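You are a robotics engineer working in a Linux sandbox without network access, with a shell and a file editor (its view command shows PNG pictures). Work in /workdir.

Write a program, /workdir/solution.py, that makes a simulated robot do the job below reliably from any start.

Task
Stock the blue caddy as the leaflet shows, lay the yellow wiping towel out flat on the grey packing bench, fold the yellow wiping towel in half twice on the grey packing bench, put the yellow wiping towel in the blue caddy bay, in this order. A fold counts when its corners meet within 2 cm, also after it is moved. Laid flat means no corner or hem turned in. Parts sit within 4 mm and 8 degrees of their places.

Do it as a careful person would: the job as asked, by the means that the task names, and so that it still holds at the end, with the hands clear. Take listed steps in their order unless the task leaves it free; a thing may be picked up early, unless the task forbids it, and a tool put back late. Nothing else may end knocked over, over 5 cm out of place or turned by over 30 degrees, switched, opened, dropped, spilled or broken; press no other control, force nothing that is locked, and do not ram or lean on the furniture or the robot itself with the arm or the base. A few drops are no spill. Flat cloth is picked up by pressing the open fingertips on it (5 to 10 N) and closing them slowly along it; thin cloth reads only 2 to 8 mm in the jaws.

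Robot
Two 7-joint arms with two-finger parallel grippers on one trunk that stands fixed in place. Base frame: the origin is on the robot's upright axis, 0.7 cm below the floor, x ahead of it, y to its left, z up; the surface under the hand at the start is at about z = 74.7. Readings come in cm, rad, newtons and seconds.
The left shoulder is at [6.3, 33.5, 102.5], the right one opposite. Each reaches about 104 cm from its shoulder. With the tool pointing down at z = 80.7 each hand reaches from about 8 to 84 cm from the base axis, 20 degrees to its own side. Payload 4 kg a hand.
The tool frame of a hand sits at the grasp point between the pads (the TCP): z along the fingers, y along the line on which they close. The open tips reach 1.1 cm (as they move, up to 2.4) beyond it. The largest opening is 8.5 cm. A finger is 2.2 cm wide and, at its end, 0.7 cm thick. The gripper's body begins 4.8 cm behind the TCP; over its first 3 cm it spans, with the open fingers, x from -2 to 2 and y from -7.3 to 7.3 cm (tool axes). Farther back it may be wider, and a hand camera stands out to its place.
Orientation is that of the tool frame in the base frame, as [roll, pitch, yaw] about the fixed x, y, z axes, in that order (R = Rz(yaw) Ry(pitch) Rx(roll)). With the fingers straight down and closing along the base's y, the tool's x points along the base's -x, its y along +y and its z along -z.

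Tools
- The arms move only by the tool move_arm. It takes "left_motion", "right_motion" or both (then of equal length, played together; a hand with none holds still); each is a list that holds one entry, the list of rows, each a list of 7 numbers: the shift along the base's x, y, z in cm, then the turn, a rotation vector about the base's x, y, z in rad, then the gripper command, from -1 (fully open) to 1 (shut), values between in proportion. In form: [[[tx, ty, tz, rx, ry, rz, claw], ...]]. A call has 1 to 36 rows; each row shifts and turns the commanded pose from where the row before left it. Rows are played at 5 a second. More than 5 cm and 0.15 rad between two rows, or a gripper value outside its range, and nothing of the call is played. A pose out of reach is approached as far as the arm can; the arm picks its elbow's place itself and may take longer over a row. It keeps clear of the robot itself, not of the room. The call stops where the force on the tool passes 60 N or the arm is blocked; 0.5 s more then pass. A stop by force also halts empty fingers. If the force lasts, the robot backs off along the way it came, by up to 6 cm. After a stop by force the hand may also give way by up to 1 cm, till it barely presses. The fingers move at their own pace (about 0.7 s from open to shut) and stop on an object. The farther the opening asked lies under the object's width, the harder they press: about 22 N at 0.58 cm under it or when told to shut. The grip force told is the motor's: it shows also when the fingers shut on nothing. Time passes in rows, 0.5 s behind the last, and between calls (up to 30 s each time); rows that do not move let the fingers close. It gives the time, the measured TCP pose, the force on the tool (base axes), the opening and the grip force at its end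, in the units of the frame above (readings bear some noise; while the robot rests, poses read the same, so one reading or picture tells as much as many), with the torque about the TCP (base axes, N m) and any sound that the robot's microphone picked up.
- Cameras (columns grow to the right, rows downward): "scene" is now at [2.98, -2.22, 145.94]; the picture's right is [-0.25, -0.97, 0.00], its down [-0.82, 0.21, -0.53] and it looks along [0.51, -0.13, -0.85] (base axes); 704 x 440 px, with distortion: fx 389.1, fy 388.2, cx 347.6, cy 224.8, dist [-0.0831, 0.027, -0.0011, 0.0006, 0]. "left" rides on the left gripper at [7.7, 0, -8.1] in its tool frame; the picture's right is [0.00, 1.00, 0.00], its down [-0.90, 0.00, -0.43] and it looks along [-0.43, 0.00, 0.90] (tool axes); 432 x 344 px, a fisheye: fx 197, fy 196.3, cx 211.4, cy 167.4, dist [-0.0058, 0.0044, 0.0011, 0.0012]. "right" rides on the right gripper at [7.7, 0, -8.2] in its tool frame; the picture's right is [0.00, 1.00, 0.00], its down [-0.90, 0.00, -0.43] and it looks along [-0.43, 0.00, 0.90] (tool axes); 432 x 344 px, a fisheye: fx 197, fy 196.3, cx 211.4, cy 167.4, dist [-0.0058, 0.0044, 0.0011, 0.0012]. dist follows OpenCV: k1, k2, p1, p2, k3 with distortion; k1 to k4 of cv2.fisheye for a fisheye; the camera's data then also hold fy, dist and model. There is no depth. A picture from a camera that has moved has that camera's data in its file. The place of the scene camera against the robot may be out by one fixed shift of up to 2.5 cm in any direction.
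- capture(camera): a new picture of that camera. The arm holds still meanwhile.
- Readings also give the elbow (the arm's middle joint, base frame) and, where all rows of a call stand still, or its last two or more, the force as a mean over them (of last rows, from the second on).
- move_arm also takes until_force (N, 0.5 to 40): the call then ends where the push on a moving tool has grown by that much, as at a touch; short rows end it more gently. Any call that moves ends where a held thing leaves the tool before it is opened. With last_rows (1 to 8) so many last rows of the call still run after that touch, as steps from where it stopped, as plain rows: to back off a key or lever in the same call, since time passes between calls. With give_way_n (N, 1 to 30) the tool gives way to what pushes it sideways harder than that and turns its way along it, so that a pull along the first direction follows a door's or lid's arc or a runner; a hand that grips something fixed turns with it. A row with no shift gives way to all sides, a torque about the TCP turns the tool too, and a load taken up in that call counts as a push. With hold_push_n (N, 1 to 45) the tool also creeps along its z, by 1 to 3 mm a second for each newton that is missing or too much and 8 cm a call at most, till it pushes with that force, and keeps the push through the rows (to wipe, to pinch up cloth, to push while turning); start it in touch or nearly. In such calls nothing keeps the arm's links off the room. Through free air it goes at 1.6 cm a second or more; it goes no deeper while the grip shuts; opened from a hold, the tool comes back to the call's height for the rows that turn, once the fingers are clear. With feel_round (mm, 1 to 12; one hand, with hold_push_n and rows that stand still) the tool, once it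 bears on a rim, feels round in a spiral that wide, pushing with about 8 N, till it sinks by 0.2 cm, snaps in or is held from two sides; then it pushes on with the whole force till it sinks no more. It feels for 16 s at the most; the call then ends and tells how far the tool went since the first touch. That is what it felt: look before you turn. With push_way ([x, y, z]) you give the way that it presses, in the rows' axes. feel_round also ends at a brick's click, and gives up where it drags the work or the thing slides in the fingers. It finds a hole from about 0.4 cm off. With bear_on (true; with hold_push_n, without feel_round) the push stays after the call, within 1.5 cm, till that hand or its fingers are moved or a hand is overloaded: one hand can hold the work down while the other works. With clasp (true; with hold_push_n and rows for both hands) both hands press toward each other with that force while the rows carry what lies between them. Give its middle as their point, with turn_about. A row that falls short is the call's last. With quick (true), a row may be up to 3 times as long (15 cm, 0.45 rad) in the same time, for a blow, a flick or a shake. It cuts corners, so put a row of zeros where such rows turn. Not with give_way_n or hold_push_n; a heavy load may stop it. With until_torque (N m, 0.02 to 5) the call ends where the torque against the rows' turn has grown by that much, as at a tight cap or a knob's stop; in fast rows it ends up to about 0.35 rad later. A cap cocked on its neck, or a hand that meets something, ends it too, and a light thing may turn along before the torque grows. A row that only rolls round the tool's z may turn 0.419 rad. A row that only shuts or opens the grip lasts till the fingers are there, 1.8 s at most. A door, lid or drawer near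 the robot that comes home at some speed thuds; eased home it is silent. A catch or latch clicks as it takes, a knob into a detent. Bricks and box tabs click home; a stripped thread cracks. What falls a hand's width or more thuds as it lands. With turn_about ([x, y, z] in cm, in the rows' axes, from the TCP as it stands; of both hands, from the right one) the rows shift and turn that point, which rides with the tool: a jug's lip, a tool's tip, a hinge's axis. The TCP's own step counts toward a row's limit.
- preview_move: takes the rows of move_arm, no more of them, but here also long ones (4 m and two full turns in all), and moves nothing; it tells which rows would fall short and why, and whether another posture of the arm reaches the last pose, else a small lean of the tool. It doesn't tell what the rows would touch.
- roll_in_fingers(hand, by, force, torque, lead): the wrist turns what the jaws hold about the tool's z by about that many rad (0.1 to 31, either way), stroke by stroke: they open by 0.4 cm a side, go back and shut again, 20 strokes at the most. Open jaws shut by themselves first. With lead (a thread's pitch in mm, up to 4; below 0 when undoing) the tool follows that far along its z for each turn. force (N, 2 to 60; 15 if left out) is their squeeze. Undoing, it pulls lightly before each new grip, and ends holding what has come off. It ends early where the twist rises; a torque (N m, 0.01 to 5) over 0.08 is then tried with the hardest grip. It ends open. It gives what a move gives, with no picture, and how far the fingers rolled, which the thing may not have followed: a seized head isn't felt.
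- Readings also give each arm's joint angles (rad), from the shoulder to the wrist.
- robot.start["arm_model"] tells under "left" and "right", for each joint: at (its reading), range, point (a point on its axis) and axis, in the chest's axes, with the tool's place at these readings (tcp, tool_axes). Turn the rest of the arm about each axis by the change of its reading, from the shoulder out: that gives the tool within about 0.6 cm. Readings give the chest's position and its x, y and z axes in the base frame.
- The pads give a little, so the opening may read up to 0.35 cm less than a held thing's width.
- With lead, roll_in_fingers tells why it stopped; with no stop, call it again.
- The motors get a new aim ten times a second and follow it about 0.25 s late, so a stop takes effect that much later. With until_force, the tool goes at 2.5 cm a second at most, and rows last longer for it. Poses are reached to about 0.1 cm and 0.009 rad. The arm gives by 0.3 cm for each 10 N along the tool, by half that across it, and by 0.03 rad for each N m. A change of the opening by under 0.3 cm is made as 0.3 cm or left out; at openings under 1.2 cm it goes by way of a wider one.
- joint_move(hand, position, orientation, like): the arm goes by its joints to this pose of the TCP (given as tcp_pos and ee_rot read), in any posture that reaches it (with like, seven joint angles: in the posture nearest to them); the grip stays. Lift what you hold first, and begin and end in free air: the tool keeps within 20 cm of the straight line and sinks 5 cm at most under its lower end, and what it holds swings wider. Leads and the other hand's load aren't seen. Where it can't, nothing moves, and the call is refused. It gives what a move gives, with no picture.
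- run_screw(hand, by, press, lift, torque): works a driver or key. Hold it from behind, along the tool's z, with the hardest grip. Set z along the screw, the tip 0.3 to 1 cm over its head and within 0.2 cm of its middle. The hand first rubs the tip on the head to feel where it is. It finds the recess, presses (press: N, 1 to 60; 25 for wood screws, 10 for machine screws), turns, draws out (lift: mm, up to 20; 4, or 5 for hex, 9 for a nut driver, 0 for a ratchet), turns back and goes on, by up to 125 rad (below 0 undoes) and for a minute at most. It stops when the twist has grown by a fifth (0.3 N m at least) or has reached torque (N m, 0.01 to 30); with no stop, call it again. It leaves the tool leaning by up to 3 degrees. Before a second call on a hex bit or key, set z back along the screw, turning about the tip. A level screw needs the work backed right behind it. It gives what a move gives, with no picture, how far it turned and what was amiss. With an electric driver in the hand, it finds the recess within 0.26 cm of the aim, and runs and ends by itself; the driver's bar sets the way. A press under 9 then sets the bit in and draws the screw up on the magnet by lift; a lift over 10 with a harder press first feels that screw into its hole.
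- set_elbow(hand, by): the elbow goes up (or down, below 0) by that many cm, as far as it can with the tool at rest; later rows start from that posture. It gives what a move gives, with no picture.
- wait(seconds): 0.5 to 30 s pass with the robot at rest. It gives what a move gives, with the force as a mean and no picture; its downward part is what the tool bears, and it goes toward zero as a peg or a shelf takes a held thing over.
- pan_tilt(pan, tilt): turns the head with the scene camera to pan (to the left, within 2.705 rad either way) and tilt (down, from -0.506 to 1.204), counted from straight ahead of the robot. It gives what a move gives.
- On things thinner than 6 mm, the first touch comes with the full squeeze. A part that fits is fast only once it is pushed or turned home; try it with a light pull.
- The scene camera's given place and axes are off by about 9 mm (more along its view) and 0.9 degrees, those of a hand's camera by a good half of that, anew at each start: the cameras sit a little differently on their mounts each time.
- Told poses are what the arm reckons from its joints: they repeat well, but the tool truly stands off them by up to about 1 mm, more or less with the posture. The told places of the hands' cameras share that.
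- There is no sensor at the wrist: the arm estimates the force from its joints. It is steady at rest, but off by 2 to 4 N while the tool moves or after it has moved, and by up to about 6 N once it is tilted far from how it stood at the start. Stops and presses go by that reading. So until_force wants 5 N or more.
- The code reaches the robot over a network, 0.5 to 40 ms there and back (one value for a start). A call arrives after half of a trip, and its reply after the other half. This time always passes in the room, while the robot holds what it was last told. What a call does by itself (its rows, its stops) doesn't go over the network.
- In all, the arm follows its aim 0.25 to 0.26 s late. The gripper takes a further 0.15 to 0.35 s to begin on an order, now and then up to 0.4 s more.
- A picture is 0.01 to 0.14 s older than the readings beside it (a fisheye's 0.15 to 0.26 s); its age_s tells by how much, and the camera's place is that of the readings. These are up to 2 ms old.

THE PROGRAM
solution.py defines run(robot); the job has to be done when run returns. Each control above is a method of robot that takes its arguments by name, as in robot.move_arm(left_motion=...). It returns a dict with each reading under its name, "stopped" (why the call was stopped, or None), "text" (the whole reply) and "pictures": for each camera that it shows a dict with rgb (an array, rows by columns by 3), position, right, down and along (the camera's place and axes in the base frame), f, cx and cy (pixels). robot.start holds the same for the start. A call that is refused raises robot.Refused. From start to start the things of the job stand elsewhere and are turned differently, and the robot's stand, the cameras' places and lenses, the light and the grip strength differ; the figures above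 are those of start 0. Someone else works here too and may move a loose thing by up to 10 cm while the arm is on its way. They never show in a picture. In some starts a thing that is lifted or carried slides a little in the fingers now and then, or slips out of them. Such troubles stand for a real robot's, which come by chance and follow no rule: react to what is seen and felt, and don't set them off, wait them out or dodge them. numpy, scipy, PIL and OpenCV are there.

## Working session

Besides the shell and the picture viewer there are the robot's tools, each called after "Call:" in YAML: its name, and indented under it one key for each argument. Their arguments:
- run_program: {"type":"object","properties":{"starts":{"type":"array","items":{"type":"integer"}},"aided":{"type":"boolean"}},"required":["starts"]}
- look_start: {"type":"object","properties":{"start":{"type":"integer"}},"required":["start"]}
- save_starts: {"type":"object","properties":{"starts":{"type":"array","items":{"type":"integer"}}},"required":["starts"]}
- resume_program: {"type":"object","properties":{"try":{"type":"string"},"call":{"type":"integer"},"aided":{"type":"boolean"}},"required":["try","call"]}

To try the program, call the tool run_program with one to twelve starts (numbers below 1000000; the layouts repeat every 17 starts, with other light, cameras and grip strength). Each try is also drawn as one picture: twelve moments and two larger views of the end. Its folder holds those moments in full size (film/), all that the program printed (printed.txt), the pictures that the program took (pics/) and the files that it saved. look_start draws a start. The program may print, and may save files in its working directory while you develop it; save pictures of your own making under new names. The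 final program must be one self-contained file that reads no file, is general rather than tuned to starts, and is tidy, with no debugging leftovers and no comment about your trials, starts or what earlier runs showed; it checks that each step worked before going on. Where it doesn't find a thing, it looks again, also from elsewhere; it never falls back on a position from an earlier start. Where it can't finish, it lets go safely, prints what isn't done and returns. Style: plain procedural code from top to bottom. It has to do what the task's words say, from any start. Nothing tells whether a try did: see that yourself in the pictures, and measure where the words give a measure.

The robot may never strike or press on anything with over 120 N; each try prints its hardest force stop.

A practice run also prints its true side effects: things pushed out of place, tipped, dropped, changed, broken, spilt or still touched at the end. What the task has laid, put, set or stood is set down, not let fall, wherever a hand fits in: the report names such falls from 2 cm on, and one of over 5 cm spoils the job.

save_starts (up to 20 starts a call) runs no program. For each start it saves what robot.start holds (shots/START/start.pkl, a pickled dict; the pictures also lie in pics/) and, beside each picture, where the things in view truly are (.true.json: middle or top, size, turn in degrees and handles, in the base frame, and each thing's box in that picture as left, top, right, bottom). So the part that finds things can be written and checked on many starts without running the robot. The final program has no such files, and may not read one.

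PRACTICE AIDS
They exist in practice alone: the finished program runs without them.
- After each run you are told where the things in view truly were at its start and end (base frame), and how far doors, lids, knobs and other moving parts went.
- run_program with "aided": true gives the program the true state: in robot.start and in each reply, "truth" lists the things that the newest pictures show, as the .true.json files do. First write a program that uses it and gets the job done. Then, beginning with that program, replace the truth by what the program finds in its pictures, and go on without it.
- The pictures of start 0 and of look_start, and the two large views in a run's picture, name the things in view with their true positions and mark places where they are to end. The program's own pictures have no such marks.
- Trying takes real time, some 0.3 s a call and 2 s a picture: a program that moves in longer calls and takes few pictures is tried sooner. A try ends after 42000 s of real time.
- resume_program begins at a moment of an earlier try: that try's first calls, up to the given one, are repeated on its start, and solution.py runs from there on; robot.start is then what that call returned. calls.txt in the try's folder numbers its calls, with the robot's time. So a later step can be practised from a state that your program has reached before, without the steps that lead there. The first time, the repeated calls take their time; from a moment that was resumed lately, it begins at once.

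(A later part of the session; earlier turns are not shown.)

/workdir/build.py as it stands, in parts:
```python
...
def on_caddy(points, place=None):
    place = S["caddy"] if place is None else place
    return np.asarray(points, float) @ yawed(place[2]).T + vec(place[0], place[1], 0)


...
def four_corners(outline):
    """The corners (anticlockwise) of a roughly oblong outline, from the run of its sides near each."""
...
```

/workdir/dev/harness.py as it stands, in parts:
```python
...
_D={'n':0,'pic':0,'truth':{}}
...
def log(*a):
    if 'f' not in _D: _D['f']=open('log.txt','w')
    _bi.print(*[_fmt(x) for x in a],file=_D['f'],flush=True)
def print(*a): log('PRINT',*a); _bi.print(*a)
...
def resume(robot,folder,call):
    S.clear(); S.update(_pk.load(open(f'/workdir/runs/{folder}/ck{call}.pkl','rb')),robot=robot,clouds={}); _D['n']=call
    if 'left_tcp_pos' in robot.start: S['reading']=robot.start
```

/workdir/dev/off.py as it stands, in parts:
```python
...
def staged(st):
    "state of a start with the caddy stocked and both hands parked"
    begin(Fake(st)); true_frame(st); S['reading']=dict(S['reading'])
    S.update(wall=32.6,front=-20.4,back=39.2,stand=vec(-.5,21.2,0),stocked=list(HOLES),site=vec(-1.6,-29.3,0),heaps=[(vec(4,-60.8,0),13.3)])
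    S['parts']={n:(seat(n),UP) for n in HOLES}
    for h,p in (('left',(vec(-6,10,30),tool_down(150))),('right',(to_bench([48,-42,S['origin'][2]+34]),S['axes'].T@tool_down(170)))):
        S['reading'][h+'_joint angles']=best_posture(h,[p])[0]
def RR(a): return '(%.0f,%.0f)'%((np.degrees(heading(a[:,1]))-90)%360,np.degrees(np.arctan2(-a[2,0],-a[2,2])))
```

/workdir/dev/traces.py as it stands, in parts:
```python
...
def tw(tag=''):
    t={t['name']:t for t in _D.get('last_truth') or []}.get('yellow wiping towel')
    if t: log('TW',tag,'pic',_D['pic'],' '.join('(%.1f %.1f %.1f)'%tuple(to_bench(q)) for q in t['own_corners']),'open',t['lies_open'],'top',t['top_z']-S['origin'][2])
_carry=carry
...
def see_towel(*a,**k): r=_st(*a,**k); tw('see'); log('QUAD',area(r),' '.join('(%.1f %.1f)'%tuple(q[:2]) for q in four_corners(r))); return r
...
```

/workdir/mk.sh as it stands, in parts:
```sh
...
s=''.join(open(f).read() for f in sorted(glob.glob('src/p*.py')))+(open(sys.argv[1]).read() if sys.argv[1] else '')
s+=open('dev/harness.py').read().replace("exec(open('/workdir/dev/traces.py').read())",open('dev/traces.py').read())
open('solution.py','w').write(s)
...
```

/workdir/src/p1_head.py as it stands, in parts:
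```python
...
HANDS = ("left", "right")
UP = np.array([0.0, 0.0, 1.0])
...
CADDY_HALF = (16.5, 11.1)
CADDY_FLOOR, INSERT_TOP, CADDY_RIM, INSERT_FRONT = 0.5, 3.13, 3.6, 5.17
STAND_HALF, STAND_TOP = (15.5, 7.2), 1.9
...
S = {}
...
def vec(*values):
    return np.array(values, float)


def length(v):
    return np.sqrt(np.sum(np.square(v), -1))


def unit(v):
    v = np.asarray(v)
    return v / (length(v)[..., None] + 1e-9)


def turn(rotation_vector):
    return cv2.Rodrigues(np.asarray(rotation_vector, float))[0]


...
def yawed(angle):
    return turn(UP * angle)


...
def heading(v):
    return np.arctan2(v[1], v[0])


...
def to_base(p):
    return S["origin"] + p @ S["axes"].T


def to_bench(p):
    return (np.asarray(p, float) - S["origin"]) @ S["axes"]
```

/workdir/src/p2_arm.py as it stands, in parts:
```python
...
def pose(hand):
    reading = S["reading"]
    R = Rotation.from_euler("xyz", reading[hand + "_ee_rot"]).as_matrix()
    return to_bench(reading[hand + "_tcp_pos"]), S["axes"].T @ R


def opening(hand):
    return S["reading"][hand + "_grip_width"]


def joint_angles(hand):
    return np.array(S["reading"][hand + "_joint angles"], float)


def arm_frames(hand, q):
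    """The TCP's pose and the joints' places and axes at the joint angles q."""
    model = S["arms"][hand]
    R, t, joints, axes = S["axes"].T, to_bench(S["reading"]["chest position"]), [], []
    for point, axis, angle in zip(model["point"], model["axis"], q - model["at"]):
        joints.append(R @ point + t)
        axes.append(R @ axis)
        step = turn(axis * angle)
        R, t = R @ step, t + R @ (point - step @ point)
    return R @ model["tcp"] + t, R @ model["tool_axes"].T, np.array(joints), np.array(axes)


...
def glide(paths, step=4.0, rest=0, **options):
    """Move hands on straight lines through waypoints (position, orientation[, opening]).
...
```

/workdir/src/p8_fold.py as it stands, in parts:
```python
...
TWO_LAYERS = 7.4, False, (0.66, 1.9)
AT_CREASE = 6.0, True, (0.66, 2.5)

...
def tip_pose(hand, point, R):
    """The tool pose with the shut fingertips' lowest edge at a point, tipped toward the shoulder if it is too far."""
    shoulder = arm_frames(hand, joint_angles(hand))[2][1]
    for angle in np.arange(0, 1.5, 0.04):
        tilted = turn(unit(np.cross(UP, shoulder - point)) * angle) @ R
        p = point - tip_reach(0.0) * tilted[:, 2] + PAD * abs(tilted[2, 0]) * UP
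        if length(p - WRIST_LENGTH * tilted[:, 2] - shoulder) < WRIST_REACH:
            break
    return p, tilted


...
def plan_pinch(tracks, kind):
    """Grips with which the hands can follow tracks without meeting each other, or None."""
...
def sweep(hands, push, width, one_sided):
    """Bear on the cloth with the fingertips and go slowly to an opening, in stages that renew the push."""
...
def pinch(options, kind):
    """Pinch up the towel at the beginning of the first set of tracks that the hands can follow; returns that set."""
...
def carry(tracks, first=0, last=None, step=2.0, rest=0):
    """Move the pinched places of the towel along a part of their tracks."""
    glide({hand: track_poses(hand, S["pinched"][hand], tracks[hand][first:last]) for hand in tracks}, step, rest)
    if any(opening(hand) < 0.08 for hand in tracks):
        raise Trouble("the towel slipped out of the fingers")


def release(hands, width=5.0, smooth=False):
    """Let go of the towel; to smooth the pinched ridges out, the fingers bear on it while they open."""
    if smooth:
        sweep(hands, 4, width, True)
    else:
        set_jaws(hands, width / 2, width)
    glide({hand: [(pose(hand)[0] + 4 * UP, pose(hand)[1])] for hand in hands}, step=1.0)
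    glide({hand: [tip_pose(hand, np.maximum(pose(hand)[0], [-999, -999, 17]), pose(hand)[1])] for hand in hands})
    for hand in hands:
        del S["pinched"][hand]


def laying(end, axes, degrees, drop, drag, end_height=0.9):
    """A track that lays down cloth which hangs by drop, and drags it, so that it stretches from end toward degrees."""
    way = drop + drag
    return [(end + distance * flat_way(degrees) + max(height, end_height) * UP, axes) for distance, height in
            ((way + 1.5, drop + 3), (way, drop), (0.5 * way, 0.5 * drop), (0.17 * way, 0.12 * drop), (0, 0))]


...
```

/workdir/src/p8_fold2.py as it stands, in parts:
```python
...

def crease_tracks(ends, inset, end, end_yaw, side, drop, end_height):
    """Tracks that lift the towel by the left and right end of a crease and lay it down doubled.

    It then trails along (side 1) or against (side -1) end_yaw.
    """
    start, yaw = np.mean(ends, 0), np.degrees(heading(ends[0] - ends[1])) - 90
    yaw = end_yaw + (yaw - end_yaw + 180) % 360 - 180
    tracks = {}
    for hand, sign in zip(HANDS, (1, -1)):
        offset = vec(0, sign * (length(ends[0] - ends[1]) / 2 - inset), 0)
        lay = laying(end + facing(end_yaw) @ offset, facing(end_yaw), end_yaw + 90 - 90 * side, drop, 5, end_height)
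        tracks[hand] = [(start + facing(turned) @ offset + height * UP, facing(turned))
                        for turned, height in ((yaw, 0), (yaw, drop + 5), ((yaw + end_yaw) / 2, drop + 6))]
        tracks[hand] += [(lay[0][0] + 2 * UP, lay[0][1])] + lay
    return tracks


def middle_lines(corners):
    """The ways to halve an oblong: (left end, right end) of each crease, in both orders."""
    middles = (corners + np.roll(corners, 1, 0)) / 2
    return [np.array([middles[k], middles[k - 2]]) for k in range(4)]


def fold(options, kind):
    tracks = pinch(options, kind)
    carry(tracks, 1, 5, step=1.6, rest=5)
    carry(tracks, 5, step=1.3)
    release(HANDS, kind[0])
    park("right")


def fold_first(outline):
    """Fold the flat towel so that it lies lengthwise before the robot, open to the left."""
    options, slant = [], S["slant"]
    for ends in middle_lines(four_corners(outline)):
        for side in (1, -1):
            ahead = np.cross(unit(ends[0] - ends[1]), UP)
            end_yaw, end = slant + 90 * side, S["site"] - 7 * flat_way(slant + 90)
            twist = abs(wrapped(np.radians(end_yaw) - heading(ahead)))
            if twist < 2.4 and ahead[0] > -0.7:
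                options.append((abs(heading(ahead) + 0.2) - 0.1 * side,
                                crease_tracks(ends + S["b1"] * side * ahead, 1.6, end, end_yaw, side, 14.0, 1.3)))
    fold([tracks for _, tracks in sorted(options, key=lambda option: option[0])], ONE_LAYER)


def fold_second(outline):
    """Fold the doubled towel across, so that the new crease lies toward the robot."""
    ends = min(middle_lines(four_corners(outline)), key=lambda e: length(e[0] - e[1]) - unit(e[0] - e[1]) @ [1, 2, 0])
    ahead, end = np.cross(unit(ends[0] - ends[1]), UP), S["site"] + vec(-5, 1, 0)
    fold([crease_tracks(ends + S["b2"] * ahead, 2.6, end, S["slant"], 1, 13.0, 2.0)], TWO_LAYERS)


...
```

View /workdir/v/a.png

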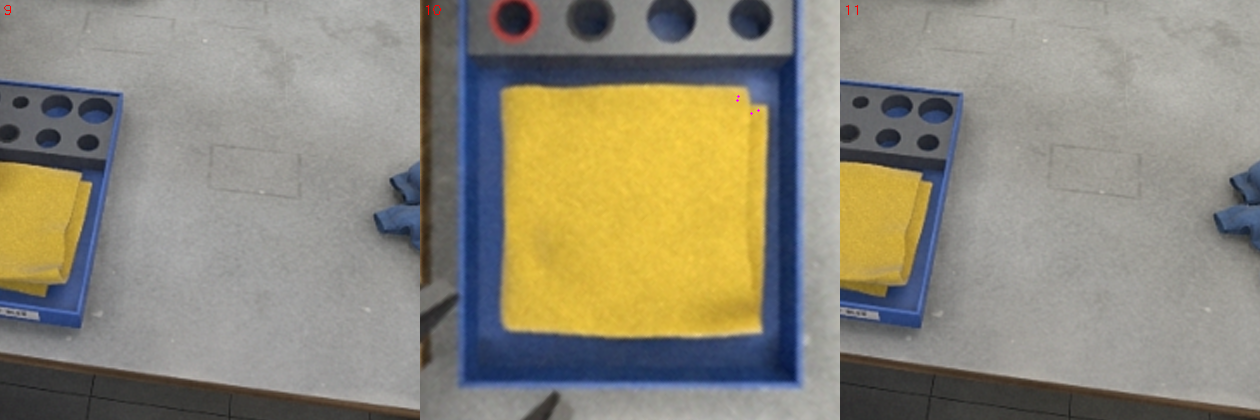

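```bash
cd /workdir && python3 - <<'E'
s=open('src/p8_fold.py').read()
a=s.index("def release"); b=s.index("def laying")
s=s[:a]+'''def release(hands, width=5.0, smooth=False):
    """Let go of the towel; to smooth the pinched ridges out, the fingers bear on it while they open."""
    if smooth:
        sweep(hands, 4, width, True)
    paths = {}
    for hand in hands:
        p, R = pose(hand)
        raised = p + UP * abs(R[2, 1]) * (width - opening(hand)) / 2
        paths[hand] = [(p, R, width / 2), ((p + raised) / 2, R, width), (raised, R), (raised, R), (raised, R),
                       (raised - 5 * R[:, 2], R)]
        del S["pinched"][hand]
    glide(paths, step=1.0)
    glide({hand: [tip_pose(hand, np.maximum(pose(hand)[0], [-999, -999, 17]), pose(hand)[1])] for hand in hands})


'''+s[b:]
open('src/p8_fold.py','w').write(s)
s=open('src/p8_fold2.py').read()
s=s.replace("side, drop, end_height):","side, drop, tips):").replace('''    It then trails along (side 1) or against (side -1) end_yaw.
''','''    It then trails along (side 1) or against (side -1) end_yaw.  The hands tip over
    on the way down, from the first to the second of tips, so that the layers stay even.
''').replace('''drop, 5, end_height)
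''','''drop, 5, 1.4)
        lay = [(p, axes @ turn([0, -side * tip, 0])) for (p, axes), tip in zip(lay, np.interp(range(5), (1, 3), tips))]
''').replace("side, 14.0, 1.3)","side, 14.0, (0, 0))")
a=s.index("def fold_second")
s=s[:a]+'''def tipping_place():
    """The nearest place on the bench at which both hands have room to tip toward the robot."""
    for x, y in itertools.product(range(-2, 18), (0, 5, -5)):
        place = S["site"] + vec(x, y, 0)
        wrists = place + vec(-27, 10.5, 22), place + vec(-27, -10.5, 22)
        if all(length(wrist - shoulder(hand)) > 29 and to_base(wrist)[0] > 20 for hand, wrist in zip(HANDS, wrists)):
            break
    return place


def fold_second(outline):
    """Fold the doubled towel across, so that the new crease lies toward the robot."""
    ends = min(middle_lines(four_corners(outline)), key=lambda e: length(e[0] - e[1]) - unit(e[0] - e[1]) @ [1, 2, 0])
    ahead = np.cross(unit(ends[0] - ends[1]), UP)
    fold([crease_tracks(ends + S["b2"] * ahead, S["inset"], tipping_place(), 0, 1, S["drop"], S["tips"])], TWO_LAYERS)


def stow(outline):
    """Draw the folded towel by its last crease over the caddy's rim; hung up, its layers would shift.

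    It follows the hand like a trailer, turning about a place near its other end.
    """
    corners = four_corners(outline)
    k = np.argmin((corners + np.roll(corners, 1, 0))[:, 0])
    axes, trailer = yawed(heading(corners[k] - corners[k - 1]) + np.pi / 2), 12.0
    point = (corners[k] + corners[k - 1]) / 2 + S["deep"] * axes[:, 0]
    pivot, lined_up = point + trailer * axes[:, 0], on_caddy([BAY_MIDDLE, -CADDY_HALF[1] - 21, 0])
    first, last = heading(axes[:, 0]), S["caddy"][2] - np.pi / 2
    towing = heading(pivot - lined_up + 3 * axes[:, 0])
    track = [(point, axes)]
    for about, yaws in ((pivot, (first, towing)), (lined_up, np.linspace(towing, last, 5))):
        track += [(about - trailer * yawed(yaw)[:, 0] + 2.2 * UP, yawed(yaw)) for yaw in yaws]
    track += [(on_caddy([BAY_MIDDLE, y, z]), yawed(last))
              for y, z in ((-16, 6.5), (-11, 7), (-5, 6.5), (1, 4.5), (6.3, 2.6))]
    carry(pinch([{"left": track}], AT_CREASE), 1, step=1.4)
    release(["left"], 3.4)


'''
open('src/p8_fold2.py','w').write(s)
s=open('src/p8_fold.py').read()
s=s.replace('''    shoulder = arm_frames(hand, joint_angles(hand))[2][1]
''','').replace("shoulder - point","shoulder(hand) - point").replace("- shoulder) <","- shoulder(hand)) <").replace("AT_CREASE = 6.0, True, (0.66, 2.5)","AT_CREASE = 6.0, True, (0.3, 2.5)")
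open('src/p8_fold.py','w').write(s)
s=open('src/p2_arm.py').read()
s=s.replace('''def arm_frames(''','''def shoulder(hand):
    return arm_frames(hand, joint_angles(hand))[2][1]


def arm_frames(''')
open('src/p2_arm.py','w').write(s)
s=open('src/p1_head.py').read()
s=s.replace("INSERT_FRONT = 0.5, 3.13, 3.6, 5.17","INSERT_FRONT, BAY_MIDDLE = 0.5, 3.13, 3.6, 5.17, -5.6")
open('src/p1_head.py','w').write(s)
s=open('dev/traces.py').read()
s=s.replace("""    if t: log('TW',tag,'pic',_D['pic'],' '.join('(%.1f %.1f %.1f)'%tuple(to_bench(q)) for q in t['own_corners']),'open',t['lies_open'],'top',t['top_z']-S['origin'][2])""",
"""    if t:
        c=to_bench(t['own_corners']); d=length((c[:,None]-c)[...,:2]); g=d.max() if d.max()<20 else min(max(d[0,1],d[2,3]),max(d[0,3],d[1,2]))
        log('TW',tag,_D['pic'],' '.join('(%.1f %.1f %.1f)'%tuple(q) for q in c),'open',t['lies_open'],'top %.1f'%(t['top_z']-S['origin'][2]),'GAP %.1f'%g if g<8 and tag=='see' else '')""")
open('dev/traces.py','w').write(s)
E
cat > dev/show.sh <<'E'
#!/bin/bash
# dev/show.sh RUN : condensed towel log
for d in runs/$1*; do echo "== $d"; grep -v " pic [0-9]* [lrs][eic]\|CRASH\|plan_pinch.*\[0\|-> None" $d/log.txt | sed -n "/${2:->>}/,\$p" | awk '/^ *#/{ last=$0; next} /^TW (carry|pinch)|^!!/{if(last)print last; last=""} {print}' | sed 's/ q3 [-0-9.]* ey [-0-9.]*//g; s/ {hold_push_n:.}//; s/ F \[[-0-9 ]*\]//g; s/move_ //' | cut -c1-${3:-170}; done
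E
cat > dev/d4.py <<'E'
def dev_run(robot):
    resume(robot,'036_start16',209); S.update(b2=.5,inset=2.6,drop=13,tips=(.7,.9),deep=3.2)
    fold_second(S['towel']); stow(see_towel(tipping_place()+vec(5,0,0),height=1.4)); see_towel(vec(-5,0,0),1.9)
E
./mk.sh dev/d4.py; cat > t2.py <<'E'
exec(open('dev/off.py').read())
def show(g): return '-' if g is None else ''.join(RR(g[h]) for h in HANDS if h in g)
for st in range(17):
    staged(st); t=time.time(); e=tipping_place(); m=S['site']
    print(st,e,show(plan_pinch(crease_tracks(np.array([m+vec(0,8.4,0),m-vec(0,8.4,0)]),2.6,e,0,1,13,(.7,.9)),TWO_LAYERS)),round(time.time()-t))
E
python3 t2.py
```

```text
0 [  6.4 -24.3   0. ] (90,-24)(90,16) 2
1 [ 13.4 -24.3   0. ] (270,-0)(90,24) 2
2 [ -1.6 -29.3   0. ] (270,-0)(90,24) 2
3 [ 15.4 -24.3   0. ] (270,-0)(90,24) 2
4 [ -1.6 -24.3   0. ] (90,-24)(90,16) 2
5 [ -3.6 -29.3   0. ] (270,8)(90,16) 1
6 [  0.4 -29.3   0. ] (270,8)(90,24) 2
7 [ 12.4 -24.3   0. ] (270,-8)(90,24) 2
8 [ -2.6 -24.3   0. ] (90,-24)(90,16) 2
9 [ -3.6 -24.3   0. ] (90,-16)(90,24) 2
10 [ -3.6 -34.3   0. ] - 10
11 [ -3.6 -24.3   0. ] (270,8)(90,16) 1
12 [ -3.6 -29.3   0. ] (90,-24)(90,16) 2
13 [  6.4 -34.3   0. ] (270,32)(270,-0) 3
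14 [  3.4 -24.3   0. ] (270,8)(90,24) 2
15 [  5.4 -24.3   0. ] (90,-24)(90,16) 2
16 [  2.4 -24.3   0. ] (90,-24)(90,16) 2
```

Call:
resume_program:
  try: "036_start16"
  call: 209
  aided: true

```text
start 16: the program ran to its end; ended at 558 s after 21 calls; force stops 0; side effects: none; picture: runs/039_start16/film.png
truly, at the start (base frame, cm): soda wash bottle middle [81.4, 35.7, 79.7], turned -110.0 degrees; top-up water bottle middle [61.7, 39.7, 81.2], turned -89.0 degrees; terminal grease tub middle [53.6, 47.2, 77.2], turned -89.0 degrees; bulb hydrometer middle [53.7, 39.6, 81.7], turned -89.0 degrees; spare fuse tube middle [31.7, 38.8, 77.3], turned 103.0 degrees; plus post adapter middle [45.7, 39.5, 76.9], turned -89.0 degrees; minus post adapter middle [35.4, 51.6, 76.4], turned 9.0 degrees; terminal brush middle [62.2, 46.8, 78.8], turned 139.0 degrees; yellow wiping towel middle [51.3, -4.2, 75.9], its own corners [[49.7, -8.0, 74.3], [41.2, -3.1, 74.3], [47.7, 4.4, 76.2], [60.5, -15.9, 74.3]], 30% lying open; grey packing bench top [70.4, -15.1, 74.0], turned -89.0 degrees; blue caddy bay top [45.0, 21.8, 74.5], turned -89.0 degrees; supplies stand middle [49.7, 43.3, 74.9], turned -89.0 degrees; blue call-out caddy middle [50.5, 21.8, 75.8], turned -89.0 degrees; blue work t-shirt middle [52.3, -36.6, 78.1], its own corners (two of the hem, then the upper outer ends) [[56.5, -23.0, 74.1], [54.2, -36.6, 74.1], [44.6, -28.1, 74.2], [60.1, -29.6, 74.1]], the middle of its top edge [51.7, -50.6, 74.9], 13% lying open
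truly, at the end (base frame, cm): soda wash bottle middle [81.4, 35.7, 79.7], turned -110.0 degrees; top-up water bottle middle [61.7, 39.7, 81.2], turned -89.0 degrees; terminal grease tub middle [53.6, 47.2, 77.2], turned -89.0 degrees; bulb hydrometer middle [53.7, 39.6, 81.7], turned -89.0 degrees; spare fuse tube middle [31.7, 38.8, 77.3], turned 103.0 degrees; yellow wiping towel middle [59.2, -1.1, 75.3], its own corners [[65.9, 7.4, 74.3], [67.1, 7.0, 75.5], [67.6, 6.0, 74.9], [67.4, 6.7, 74.3]], 26% lying open; grey packing bench top [70.4, -15.1, 74.0], turned -89.0 degrees; blue call-out caddy middle [50.5, 21.8, 75.8], turned -89.0 degrees; blue work t-shirt middle [52.3, -36.6, 78.1], its own corners (two of the hem, then the upper outer ends) [[52.7, -22.0, 74.1], [54.2, -36.6, 74.1], [44.6, -28.1, 74.2], [60.1, -29.6, 74.1]], the middle of its top edge [51.7, -50.6, 74.9], 13% lying open; supplies stand middle [49.7, 43.3, 74.9], turned -89.0 degrees
CRASH Trouble('a pose was out of reach')
```

```bash
cd /workdir && rm v/a.png; C=8 W=200 python3 dev/pv.py 039 && dev/show.sh 039 '#' 210 | head -70
```

```text
== runs/039_start16
#222 t537 l [ -1.8 -23.13 3.23] R(-270,-24,-0) w 0.81 r [ -1.8 -35.91 3. ] R(-270,16,-0) w 0.96 
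TW pinch 4 (-15.5 -20.3 1.0) (11.5 -20.6 0.6) (11.7 -21.2 0.3) (-15.4 -20.7 0.3) open 0.41 top 4.0 
#226 t546 l [ 20.42 -17.66 17.39] R(-270,-24,-40) w 0.75 r [ 20.38 -30.67 17.41] R(90,16,-40) w 0.93 
TW carry 5 (20.2 -15.0 1.8) (24.3 -15.6 3.0) (24.1 -16.3 1.5) (21.2 -15.6 1.3) open 0.10 top 18.0 
#228 t554 l [ 0.78 -17.5 3.16] R(90,-24,-52) w 0.75 r [ 0.71 -30.57 3.21] R(-270,16,-52) w 0.93 
TW carry 6 (15.2 -14.6 0.3) (16.3 -15.0 1.5) (16.8 -16.0 0.9) (16.7 -15.3 0.3) open 0.25 top 3.6 
#230 t558 l [ -1.69 -16.12 7.65] R(90,-24,-52) w 7.47 r [ -1.51 -31.43 7.43] R(90,16,-52) w 7.44 
!! NOTE 230 right hand out of reach, approached as far as the arm can: row 12 (row 12: joint 4 at its end (1 is at the shoulder); short by 0.5 cm and 0.0 rad)
!! TROUBLE in fold_second a pose was out of reach
```

View /workdir/v/a.png

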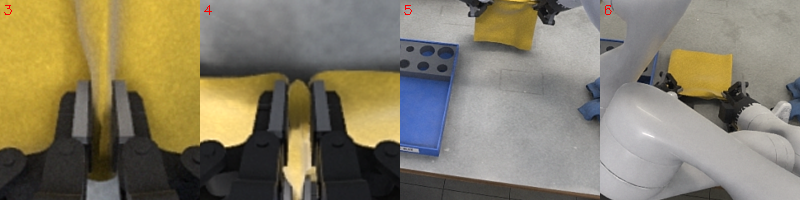

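```bash
cd /workdir && ls && wc -l src/*.py dev/*.py && cat mk.sh
```

```text
build.py
dev
mk.sh
pics
runs
shots
solution.py
src
start0
t.py
t2.py
tab.py
v
   143 src/p1_head.py
   273 src/p2_arm.py
   186 src/p3_cam.py
   248 src/p4_room.py
   228 src/p5_items.py
   270 src/p6_stock.py
    98 src/p7_towel.py
   158 src/p8_fold.py
    87 src/p8_fold2.py
    12 src/p9_run.py
    63 dev/base0.py
     3 dev/common.py
    12 dev/d1.py
     4 dev/d2.py
     6 dev/d3.py
     3 dev/d4.py
     9 dev/d5.py
    21 dev/e1.py
    17 dev/e2.py
    17 dev/e3.py
    17 dev/e4.py
    19 dev/e5.py
    16 dev/e6.py
    20 dev/e7.py
    36 dev/fit_caddy_geometry.py
    65 dev/harness.py
    11 dev/hv.py
    54 dev/kin0.py
   117 dev/lib0.py
    16 dev/mont.py
    48 dev/off.py
    13 dev/ov.py
   246 dev/p7_old.py
   173 dev/p8_old.py
    21 dev/pv.py
    41 dev/traces.py
     5 dev/tt.py
    11 dev/tv.py
  2787 total
#!/bin/bash
# ./mk.sh [dev script]  : dev build with harness;  ./mk.sh final : the final program
cd /workdir
if [ "$1" = final ]; then cat src/p*.py > solution.py; else python3 - "$1" <<'P'
import glob,sys
s=''.join(open(f).read() for f in sorted(glob.glob('src/p*.py')))+(open(sys.argv[1]).read() if sys.argv[1] else '')
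s+=open('dev/harness.py').read().replace("exec(open('/workdir/dev/traces.py').read())",open('dev/traces.py').read())
open('solution.py','w').write(s)
P
fi
python3 -c "import ast;ast.parse(open('/workdir/solution.py').read())"
```

```bash
cd /workdir && cat src/p1_head.py src/p2_arm.py
```

```text
"""Stock the call-out caddy, then lay out, fold and stow the yellow towel.

Lengths are in cm, angles in rad unless a name says degrees.  All planning is
done in the bench frame, which is measured anew at every start: its origin is
on the bench top under the caddy's middle, x runs from the bay to the holes,
y to the left and z up.
"""
import contextlib
import itertools

import cv2
import numpy as np
from scipy.spatial.transform import Rotation

HANDS = ("left", "right")
UP = np.array([0.0, 0.0, 1.0])
WIDEST = 8.5
NOMINAL_BENCH_HEIGHT = 74.2

# The caddy in its own axes: half size, heights, and where the insert begins.
CADDY_HALF = (16.5, 11.1)
CADDY_FLOOR, INSERT_TOP, CADDY_RIM, INSERT_FRONT, BAY_MIDDLE = 0.5, 3.13, 3.6, 5.17, -5.6
STAND_HALF, STAND_TOP = (15.5, 7.2), 1.9

# The leaflet's steps in order: each part and its hole (x, y, radius seen from above).
HOLES = {
    "hydrometer": (13.15, 2.19, 1.08),
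    "water bottle": (13.15, 7.55, 2.47),
    "grease tub": (13.15, -7.9, 2.3),
    "soda bottle": (13.15, -2.7, 2.1),
    "minus adapter": (7.56, 2.6, 1.58),
    "plus adapter": (7.56, 7.6, 1.14),
    "fuse tube": (7.56, -7.9, 1.39),
    "brush": (7.56, -2.7, 1.6),
}

# All parts are round: (height, radius, colour of the face that ends there), from the foot up.
PROFILES = {
    "hydrometer": [(0, 0.98, "white"), (4.6, 0.98, "white"), (5.8, 0.97, "green"), (7.0, 0.97, "yellow"),
                   (8.2, 0.98, "red"), (10.1, 1.0, "white"), (10.1, 1.12, "red"), (11.9, 1.81, "red"),
                   (13.75, 1.39, "red"), (14.4, 0, "red")],
    "water bottle": [(0, 2.38, "white"), (10.25, 2.42, "white"), (11.8, 1.16, "white"), (13.42, 1.17, "blue"),
                     (13.42, 0, "blue")],
    "grease tub": [(0, 2.06, "green"), (5.33, 2.21, "green"), (5.33, 0, "green")],
    "soda bottle": [(0, 1.92, "yellow"), (8.1, 1.97, "yellow"), (9.83, 1.13, "yellow"), (11.4, 1.16, "black"),
                    (11.4, 0, "black")],
    "minus adapter": [(0, 1.0, "black"), (2.97, 1.06, "black"), (2.97, 0.88, "black"), (4.75, 0.8, "brass"),
                      (4.75, 0, "brass")],
    "plus adapter": [(0, 1.0, "red"), (2.97, 1.07, "red"), (2.97, 0.88, "red"), (4.77, 0.81, "brass"),
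                     (4.77, 0, "brass")],
    "fuse tube": [(0, 1.16, "orange"), (6.64, 1.31, "orange"), (6.64, 0, "orange")],
    "brush": [(0, 1.44, "steel"), (4.0, 1.48, "steel"), (4.0, 1.38, "steel"), (8.0, 1.32, "steel"),
              (8.6, 1.02, "steel"), (8.6, 0, "steel")],
}

# Colours as the shares of red and green (each with its spread) and a range of
# brightness, where the room's grey has the brightness 1.
COLOURS = {
    "red": (0.59, 0.09, 0.22, 0.04, 0.25, 3.0),
    "orange": (0.56, 0.055, 0.305, 0.022, 0.3, 3.0),
    "brass": (0.495, 0.045, 0.37, 0.02, 0.3, 3.0),
    "yellow": (0.475, 0.05, 0.4, 0.025, 0.4, 3.0),
    "towel": (0.52, 0.085, 0.385, 0.035, 0.12, 3.0),
    "green": (0.27, 0.06, 0.47, 0.06, 0.2, 3.0),
    "blue": (0.19, 0.055, 0.3, 0.04, 0.3, 3.0),
    "wood": (0.42, 0.035, 0.338, 0.02, 0.4, 3.0),
    "black": (0.34, 0.08, 0.333, 0.05, 0.0, 0.4),
    "white": (0.333, 0.035, 0.333, 0.025, 0.7, 3.0),
    "steel": (0.337, 0.07, 0.333, 0.03, 0.35, 3.0),
    "insert": (0.33, 0.03, 0.333, 0.02, 0.3, 0.8),
}

# What has been measured so far; filled in by run().
S = {}


class Trouble(Exception):
    """A step did not work out."""


class Slip(Trouble):
    """The fingers lost what they held."""


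# ---------------------------------------------------------------- geometry

def vec(*values):
    return np.array(values, float)


def length(v):
    return np.sqrt(np.sum(np.square(v), -1))


def unit(v):
    v = np.asarray(v)
    return v / (length(v)[..., None] + 1e-9)


def turn(rotation_vector):
    return cv2.Rodrigues(np.asarray(rotation_vector, float))[0]


def turn_of(matrix):
    return Rotation.from_matrix(matrix).as_rotvec()


def yawed(angle):
    return turn(UP * angle)


def wrapped(angle):
    return (angle + np.pi) % (2 * np.pi) - np.pi


def heading(v):
    return np.arctan2(v[1], v[0])


def tool_down(yaw_degrees, lean_degrees=0.0):
    """Tool orientation with level jaws.  At yaw 0 the camera is on the -x side;
    a positive lean tips the wrist toward the camera's side."""
    lean = turn([0.0, -np.radians(lean_degrees), 0.0])
    return yawed(np.radians(yaw_degrees)) @ lean @ np.diag([-1.0, 1.0, -1.0])


def circle(count):
    angles = np.arange(count) * 2 * np.pi / count
    return np.c_[np.cos(angles), np.sin(angles)]


def grid(*axes):
    return np.stack(np.meshgrid(*axes, indexing="ij"), -1).astype(float)


def to_base(p):
    return S["origin"] + p @ S["axes"].T


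def to_bench(p):
    return (np.asarray(p, float) - S["origin"]) @ S["axes"]


# -------------------------------------------------------------------- arms

FINGER_BLOCKS = 9
ARM_RADIUS, AMPLE_ROOM = 6.5, 3.0
TALLEST, CLEAR_HEIGHT = 15.0, 21.0
SWIVELS = (0.0, 0.4, -0.4, 0.8, -0.8, 1.2, -1.2)
CHEST_FRONT = 11.0

# The hand as balls (x, y, z in tool axes, radius), for keeping the arms apart.
HAND_BALLS = np.array([(0, 2.3, -0.5, 1.8), (0, -2.3, -0.5, 1.8), (0, 4, -5, 2.4), (0, -4, -5, 2.4), (0, 4, -8.5, 2.8),
                       (0, -4, -8.5, 2.8), (0, 0, -8, 3), (0, 0, -13, 4.2), (0, 0, -19, 4.4), (0, 0, -25, 5),
                       (8.4, 0, -10, 2.8), (6, 2.5, -16, 3.3), (6, -2.5, -16, 3.3), (-4.4, 0, -11, 2.3)])


def prism(half_width, outline, middle=0.0):
    """Corners of a block with the given (y, z) outline, in tool axes."""
    return np.array([(middle + s * half_width, y, z) for s in (-1, 1) for y, z in outline])


def oblong(half_width, low, high):
    return [(-half_width, low), (half_width, low), (half_width, high), (-half_width, high)]


def tip_reach(width):
    """How far the fingertips reach beyond the TCP at an opening."""
    return np.sqrt(5.715 ** 2 - (width / 2 - 0.6) ** 2) - 3.3


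def hand_blocks(width):
    """The hand as convex blocks; the first FINGER_BLOCKS show in its own camera."""
    w, tip = width / 2, tip_reach(width)
    knuckle = (6.3 + 0.28 * w - 0.025 * w * w, -6.6 - 0.72 * w)
    blocks = []
    for s in (-1, 1):
        for half_width, outline in (
                (1.1, [(w, tip), (w + 0.75, tip), (w + 1.3, tip - 1.2), (w + 1.3, tip - 4.5), (w, tip - 4.5)]),
                (1.4, [(w + 0.3, tip - 4.1), (w + 3.1, tip - 4.7), (w + 3.2, tip - 5.8), (w + 0.3, tip - 5.6)]),
                (1.5, [(w + 1.9, tip - 5.2), (w + 3.2, tip - 4.9), knuckle, (3.6, -9.0)]),
                (2.0, [(w + 0.1, tip - 4.4), (w + 1.4, tip - 4.6), (2.2, -8.2), (0.5, -7.8)])):
            blocks.append(prism(half_width, [(s * y, z) for y, z in outline]))
    blocks.append(prism(1.9, [(-2.2, -5.2), (2.2, -5.2), (4.2, -8.6), (3.8, -11.0), (-3.8, -11.0), (-4.2, -8.6)]))
    blocks.append(prism(1.7, oblong(1.6, -12.0, -8.2), 8.4))
    blocks.append(prism(1.8, oblong(1.2, -13.2, -10.8), 5.3))
    blocks.append(prism(1.3, oblong(1.8, -12.8, -8.8), -4.4))
    blocks.append(prism(2.5, oblong(4.8, -18.0, -14.2), 6.0))
    for radius, low, high in ((3.9, -16.0, -10.6), (4.2, -26.0, -16.0), (6.0, -36.0, -26.0)):
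        blocks.append(np.array([(radius * x, radius * y, z) for z in (low, high) for x, y in circle(10)]))
    return blocks


def hand_cloud(width):
    """Points all over the hand, in tool axes."""
    key = round(2 * width)
    if key not in S["clouds"]:
        blocks = hand_blocks(key / 2)
        t = np.linspace(0, 1, 7)[:, None, None, None]
        points = np.vstack(blocks + [(t * b[:, None] + (1 - t) * b[None]).reshape(-1, 3) for b in blocks])
        cell = np.select([points[:, 2] > -2.5, points[:, 2] > -14], [0.7, 1.3], 2.6)[:, None]
        kept = np.unique(np.c_[np.floor(points / cell), cell], axis=0, return_index=True)[1]
        S["clouds"][key] = points[kept]
    return S["clouds"][key]


def pose(hand):
    reading = S["reading"]
    R = Rotation.from_euler("xyz", reading[hand + "_ee_rot"]).as_matrix()
    return to_bench(reading[hand + "_tcp_pos"]), S["axes"].T @ R


def opening(hand):
    return S["reading"][hand + "_grip_width"]


def joint_angles(hand):
    return np.array(S["reading"][hand + "_joint angles"], float)


def shoulder(hand):
    return arm_frames(hand, joint_angles(hand))[2][1]


def arm_frames(hand, q):
    """The TCP's pose and the joints' places and axes at the joint angles q."""
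    model = S["arms"][hand]
    R, t, joints, axes = S["axes"].T, to_bench(S["reading"]["chest position"]), [], []
    for point, axis, angle in zip(model["point"], model["axis"], q - model["at"]):
        joints.append(R @ point + t)
        axes.append(R @ axis)
        step = turn(axis * angle)
        R, t = R @ step, t + R @ (point - step @ point)
    return R @ model["tcp"] + t, R @ model["tool_axes"].T, np.array(joints), np.array(axes)


def solve_arm(hand, q, p, R, free=(0, 1, 2, 3, 4, 5, 6)):
    """Joint angles near q for a pose, or None."""
    q, free = np.array(q, float), list(free)
    for _ in range(25):
        at, axes_now, joints, axes = arm_frames(hand, q)
        error = np.r_[(p - at) / 40, cv2.Rodrigues(R @ axes_now.T)[0][:, 0]]
        if length(error) < 0.002:
            return q
        slopes = np.vstack([np.cross(axes, at - joints).T / 40, axes.T])[:, free]
        step = slopes.T @ np.linalg.solve(slopes @ slopes.T + 0.002 * np.eye(6), error)
        q[free] += step / max(1, np.abs(step).max() / 0.5)
    return None


def posture(hand, p, R, swivel):
    """Elbow-up joint angles for a pose, with the third joint at swivel, or None."""
    model = S["arms"][hand]
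    wrist = to_base(p - 31 * R[:, 2]) - model["point"][1]
    q = vec(heading(wrist) * np.sign(model["axis"][0, 2]), 0.5, 0, 1.5, 0, 1.1, 0)
    _, axes_now, _, axes = arm_frames(hand, q)
    q[6] = heading(R[:, 0] @ axes_now) * np.sign(axes[6] @ axes_now[:, 2])
    for angle in (0.0, swivel):
        q[2] = angle
        q = solve_arm(hand, q, p, R, (0, 1, 3, 4, 5, 6))
        if q is None:
            return None
    return wrapped(q)


def arm_ease(hand, q):
    """The arm's room in cm: from the wall, the bench, the chest and (scaled) from its joints' ends."""
    if q is None:
        return -np.inf
    joints = arm_frames(hand, q)[2]
    low, high = S["arms"][hand]["range"].T
    return min(S["wall"] - joints[3:5, 1].max() - ARM_RADIUS, joints[3:5, 2].min() - TALLEST - ARM_RADIUS,
               to_base(joints[5])[0] - CHEST_FRONT - ARM_RADIUS,
               25 * np.minimum(q - low, high - q).min() - 1, 15 * (q[3] - 0.4), 20 * (abs(q[5]) - 0.15))


def arm_balls(hand, q):
    """Hand and forearm as balls (x, y, z, radius)."""
    p, R, joints, _ = arm_frames(hand, q)
    return np.r_[np.c_[p + HAND_BALLS[:, :3] @ R.T, HAND_BALLS[:, 3]],
                 np.c_[np.linspace(joints[3], joints[5], 7), [ARM_RADIUS] * 7]]


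def other_arm(hand):
    other = HANDS[hand == "left"]
    return arm_balls(other, joint_angles(other))


def ball_room(first, second):
    """The least gap between two sets of balls, or between two series of such sets."""
    first, second = np.asarray(first)[..., :, None, :], np.asarray(second)[..., None, :, :]
    return np.min(length(first[..., :3] - second[..., :3]) - first[..., 3] - second[..., 3])


def between(start, end, step=4.0, turn_step=0.13):
    """Evenly spaced poses on the straight way from one pose to another."""
    shift, rotation = end[0] - start[0], turn_of(end[1] @ start[1].T)
    count = int(max(length(shift) / step, length(rotation) / turn_step)) + 1
    return [(start[0] + shift * k / count, turn(rotation * k / count) @ start[1]) for k in range(1, count + 1)]


def path_ease(hand, q, poses, balls=None):
    """The least room that the arm has, also from some balls, on straight ways through the poses, beginning at q."""
    least = arm_ease(hand, q)
    for start, end in zip(poses, poses[1:]):
        for p, R in between(start, end, 6.0, 0.25):
            if least < 0:
                return least
            q = solve_arm(hand, q, p, R)
            least = min(least, arm_ease(hand, q))
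            if balls is not None and q is not None:
                least = min(least, ball_room(arm_balls(hand, q), balls))
    return least


def best_posture(hand, poses):
    """Joint angles at the first pose from which the arm can go through all, and its room."""
    best = None, -np.inf
    for swivel in SWIVELS:
        q = posture(hand, *poses[0][:2], swivel)
        best = max(best, (q, path_ease(hand, q, poses)), key=lambda option: option[1])
        if best[1] > AMPLE_ROOM + 1:
            break
    return best


def command(name, **arguments):
    robot = S["robot"]
    try:
        S["reading"] = getattr(robot, name)(**arguments)
    except robot.Refused as refusal:
        raise Trouble(f"{name} was refused: {refusal}") from None
    return S["reading"]["stopped"]


def glide(paths, step=4.0, rest=0, **options):
    """Move hands on straight lines through waypoints (position, orientation[, opening]).

    With until_force, returns whether the move ended at a touch.
    """
    at, rows = {hand: pose(hand) for hand in paths}, {hand: [] for hand in paths}
    for waypoints in zip(*paths.values()):
        count = max(len(between(at[hand], goal, step)) for hand, goal in zip(paths, waypoints))
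        shares = np.r_[0.3, 0.7, np.ones(count - 2), 0.7, 0.3] if count > 2 else np.ones(count)
        for hand, goal in zip(paths, waypoints):
            S["jaws"][hand] = goal[2] if len(goal) > 2 else S["jaws"][hand]
            change = np.ravel([goal[0] - at[hand][0], turn_of(goal[1] @ at[hand][1].T)] @ S["axes"].T) / count
            rows[hand] += [np.r_[share * change, 1 - 2 * S["jaws"][hand] / WIDEST].tolist() for share in shares]
            at[hand] = goal
    for hand in paths:
        rows[hand] += [[0.0] * 6 + rows[hand][-1][6:]] * rest
    for first in range(0, len(rows[hand]), 36):
        stopped = command("move_arm", **{h + "_motion": [rows[h][first:first + 36]] for h in paths}, **options)
        if stopped and "as much as was asked" in stopped:
            return True
        if stopped:
            raise (Slip if "left the tool" in stopped else Trouble)(f"a move was stopped: {stopped}")
        if "out of reach" in S["reading"]["text"]:
            raise Trouble("a pose was out of reach")
    if any(length(pose(hand)[0] - at[hand][0]) > 1.5 for hand in paths):
        raise Trouble("a hand fell short")
    return False


def shift_hand(hand, by, step=4.0, **options):
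    p, R = pose(hand)
    return glide({hand: [(p + by, R)]}, step, **options)


def set_jaws(hands, *widths):
    glide({hand: [(*pose(hand), width) for width in widths] for hand in hands}, rest=1)


def hand_room(poses, width=WIDEST):
    """The least distance between the hand and its surroundings over some poses."""
    return min(room_distance(p + hand_cloud(width) @ R.T).min() for p, R in poses)


def swing_room(hand, start, end):
    """The least room that hand and arm have on an even move of all joints."""
    way = np.linspace(start, end, int(np.abs(end - start).max() / 0.12) + 3)[1:-1]
    return min(hand_room([arm_frames(hand, q)[:2] for q in way], opening(hand)),
               min(S["wall"] - ARM_RADIUS - arm_frames(hand, q)[2][3, 1] for q in way))


def swing(hand, q, p, R):
    angles = Rotation.from_matrix(S["axes"] @ R).as_euler("xyz")
    stopped = command("joint_move", hand=hand, position=to_base(p).tolist(), orientation=angles.tolist(),
                      like=q.tolist())
    if stopped:
        raise Trouble(f"a move was stopped: {stopped}")


def travel(hand, poses):
    """Take an empty hand through free air to the first pose, in a posture that suits all of them."""
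    here, goal = pose(hand), poses[0][:2]
    q, ease = best_posture(hand, poses)
    if ease < 0:
        raise Trouble(f"the {hand} hand cannot reach {np.round(goal[0])}")
    needed = min(hand_room([here, goal], opening(hand)) - 0.3, 1.5)
    if (path_ease(hand, joint_angles(hand), [here] + poses) >= min(ease, AMPLE_ROOM) - 0.5
            and path_ease(hand, joint_angles(hand), [here, goal], other_arm(hand)) > 0
            and hand_room(between(here, goal), opening(hand)) > needed):
        glide({hand: [goal]}, rest=1)
        return
    if swing_room(hand, joint_angles(hand), q) < min(needed, ease):
        detour = vec(-4, 0 if hand == "left" else -35, 32), tool_down(150)
        swing(hand, best_posture(hand, [detour])[0], *detour)
    swing(hand, q, *goal)


def rise(hand, height=CLEAR_HEIGHT):
    if pose(hand)[0][2] < height - 0.5:
        shift_hand(hand, UP * (height - pose(hand)[0][2]))
```

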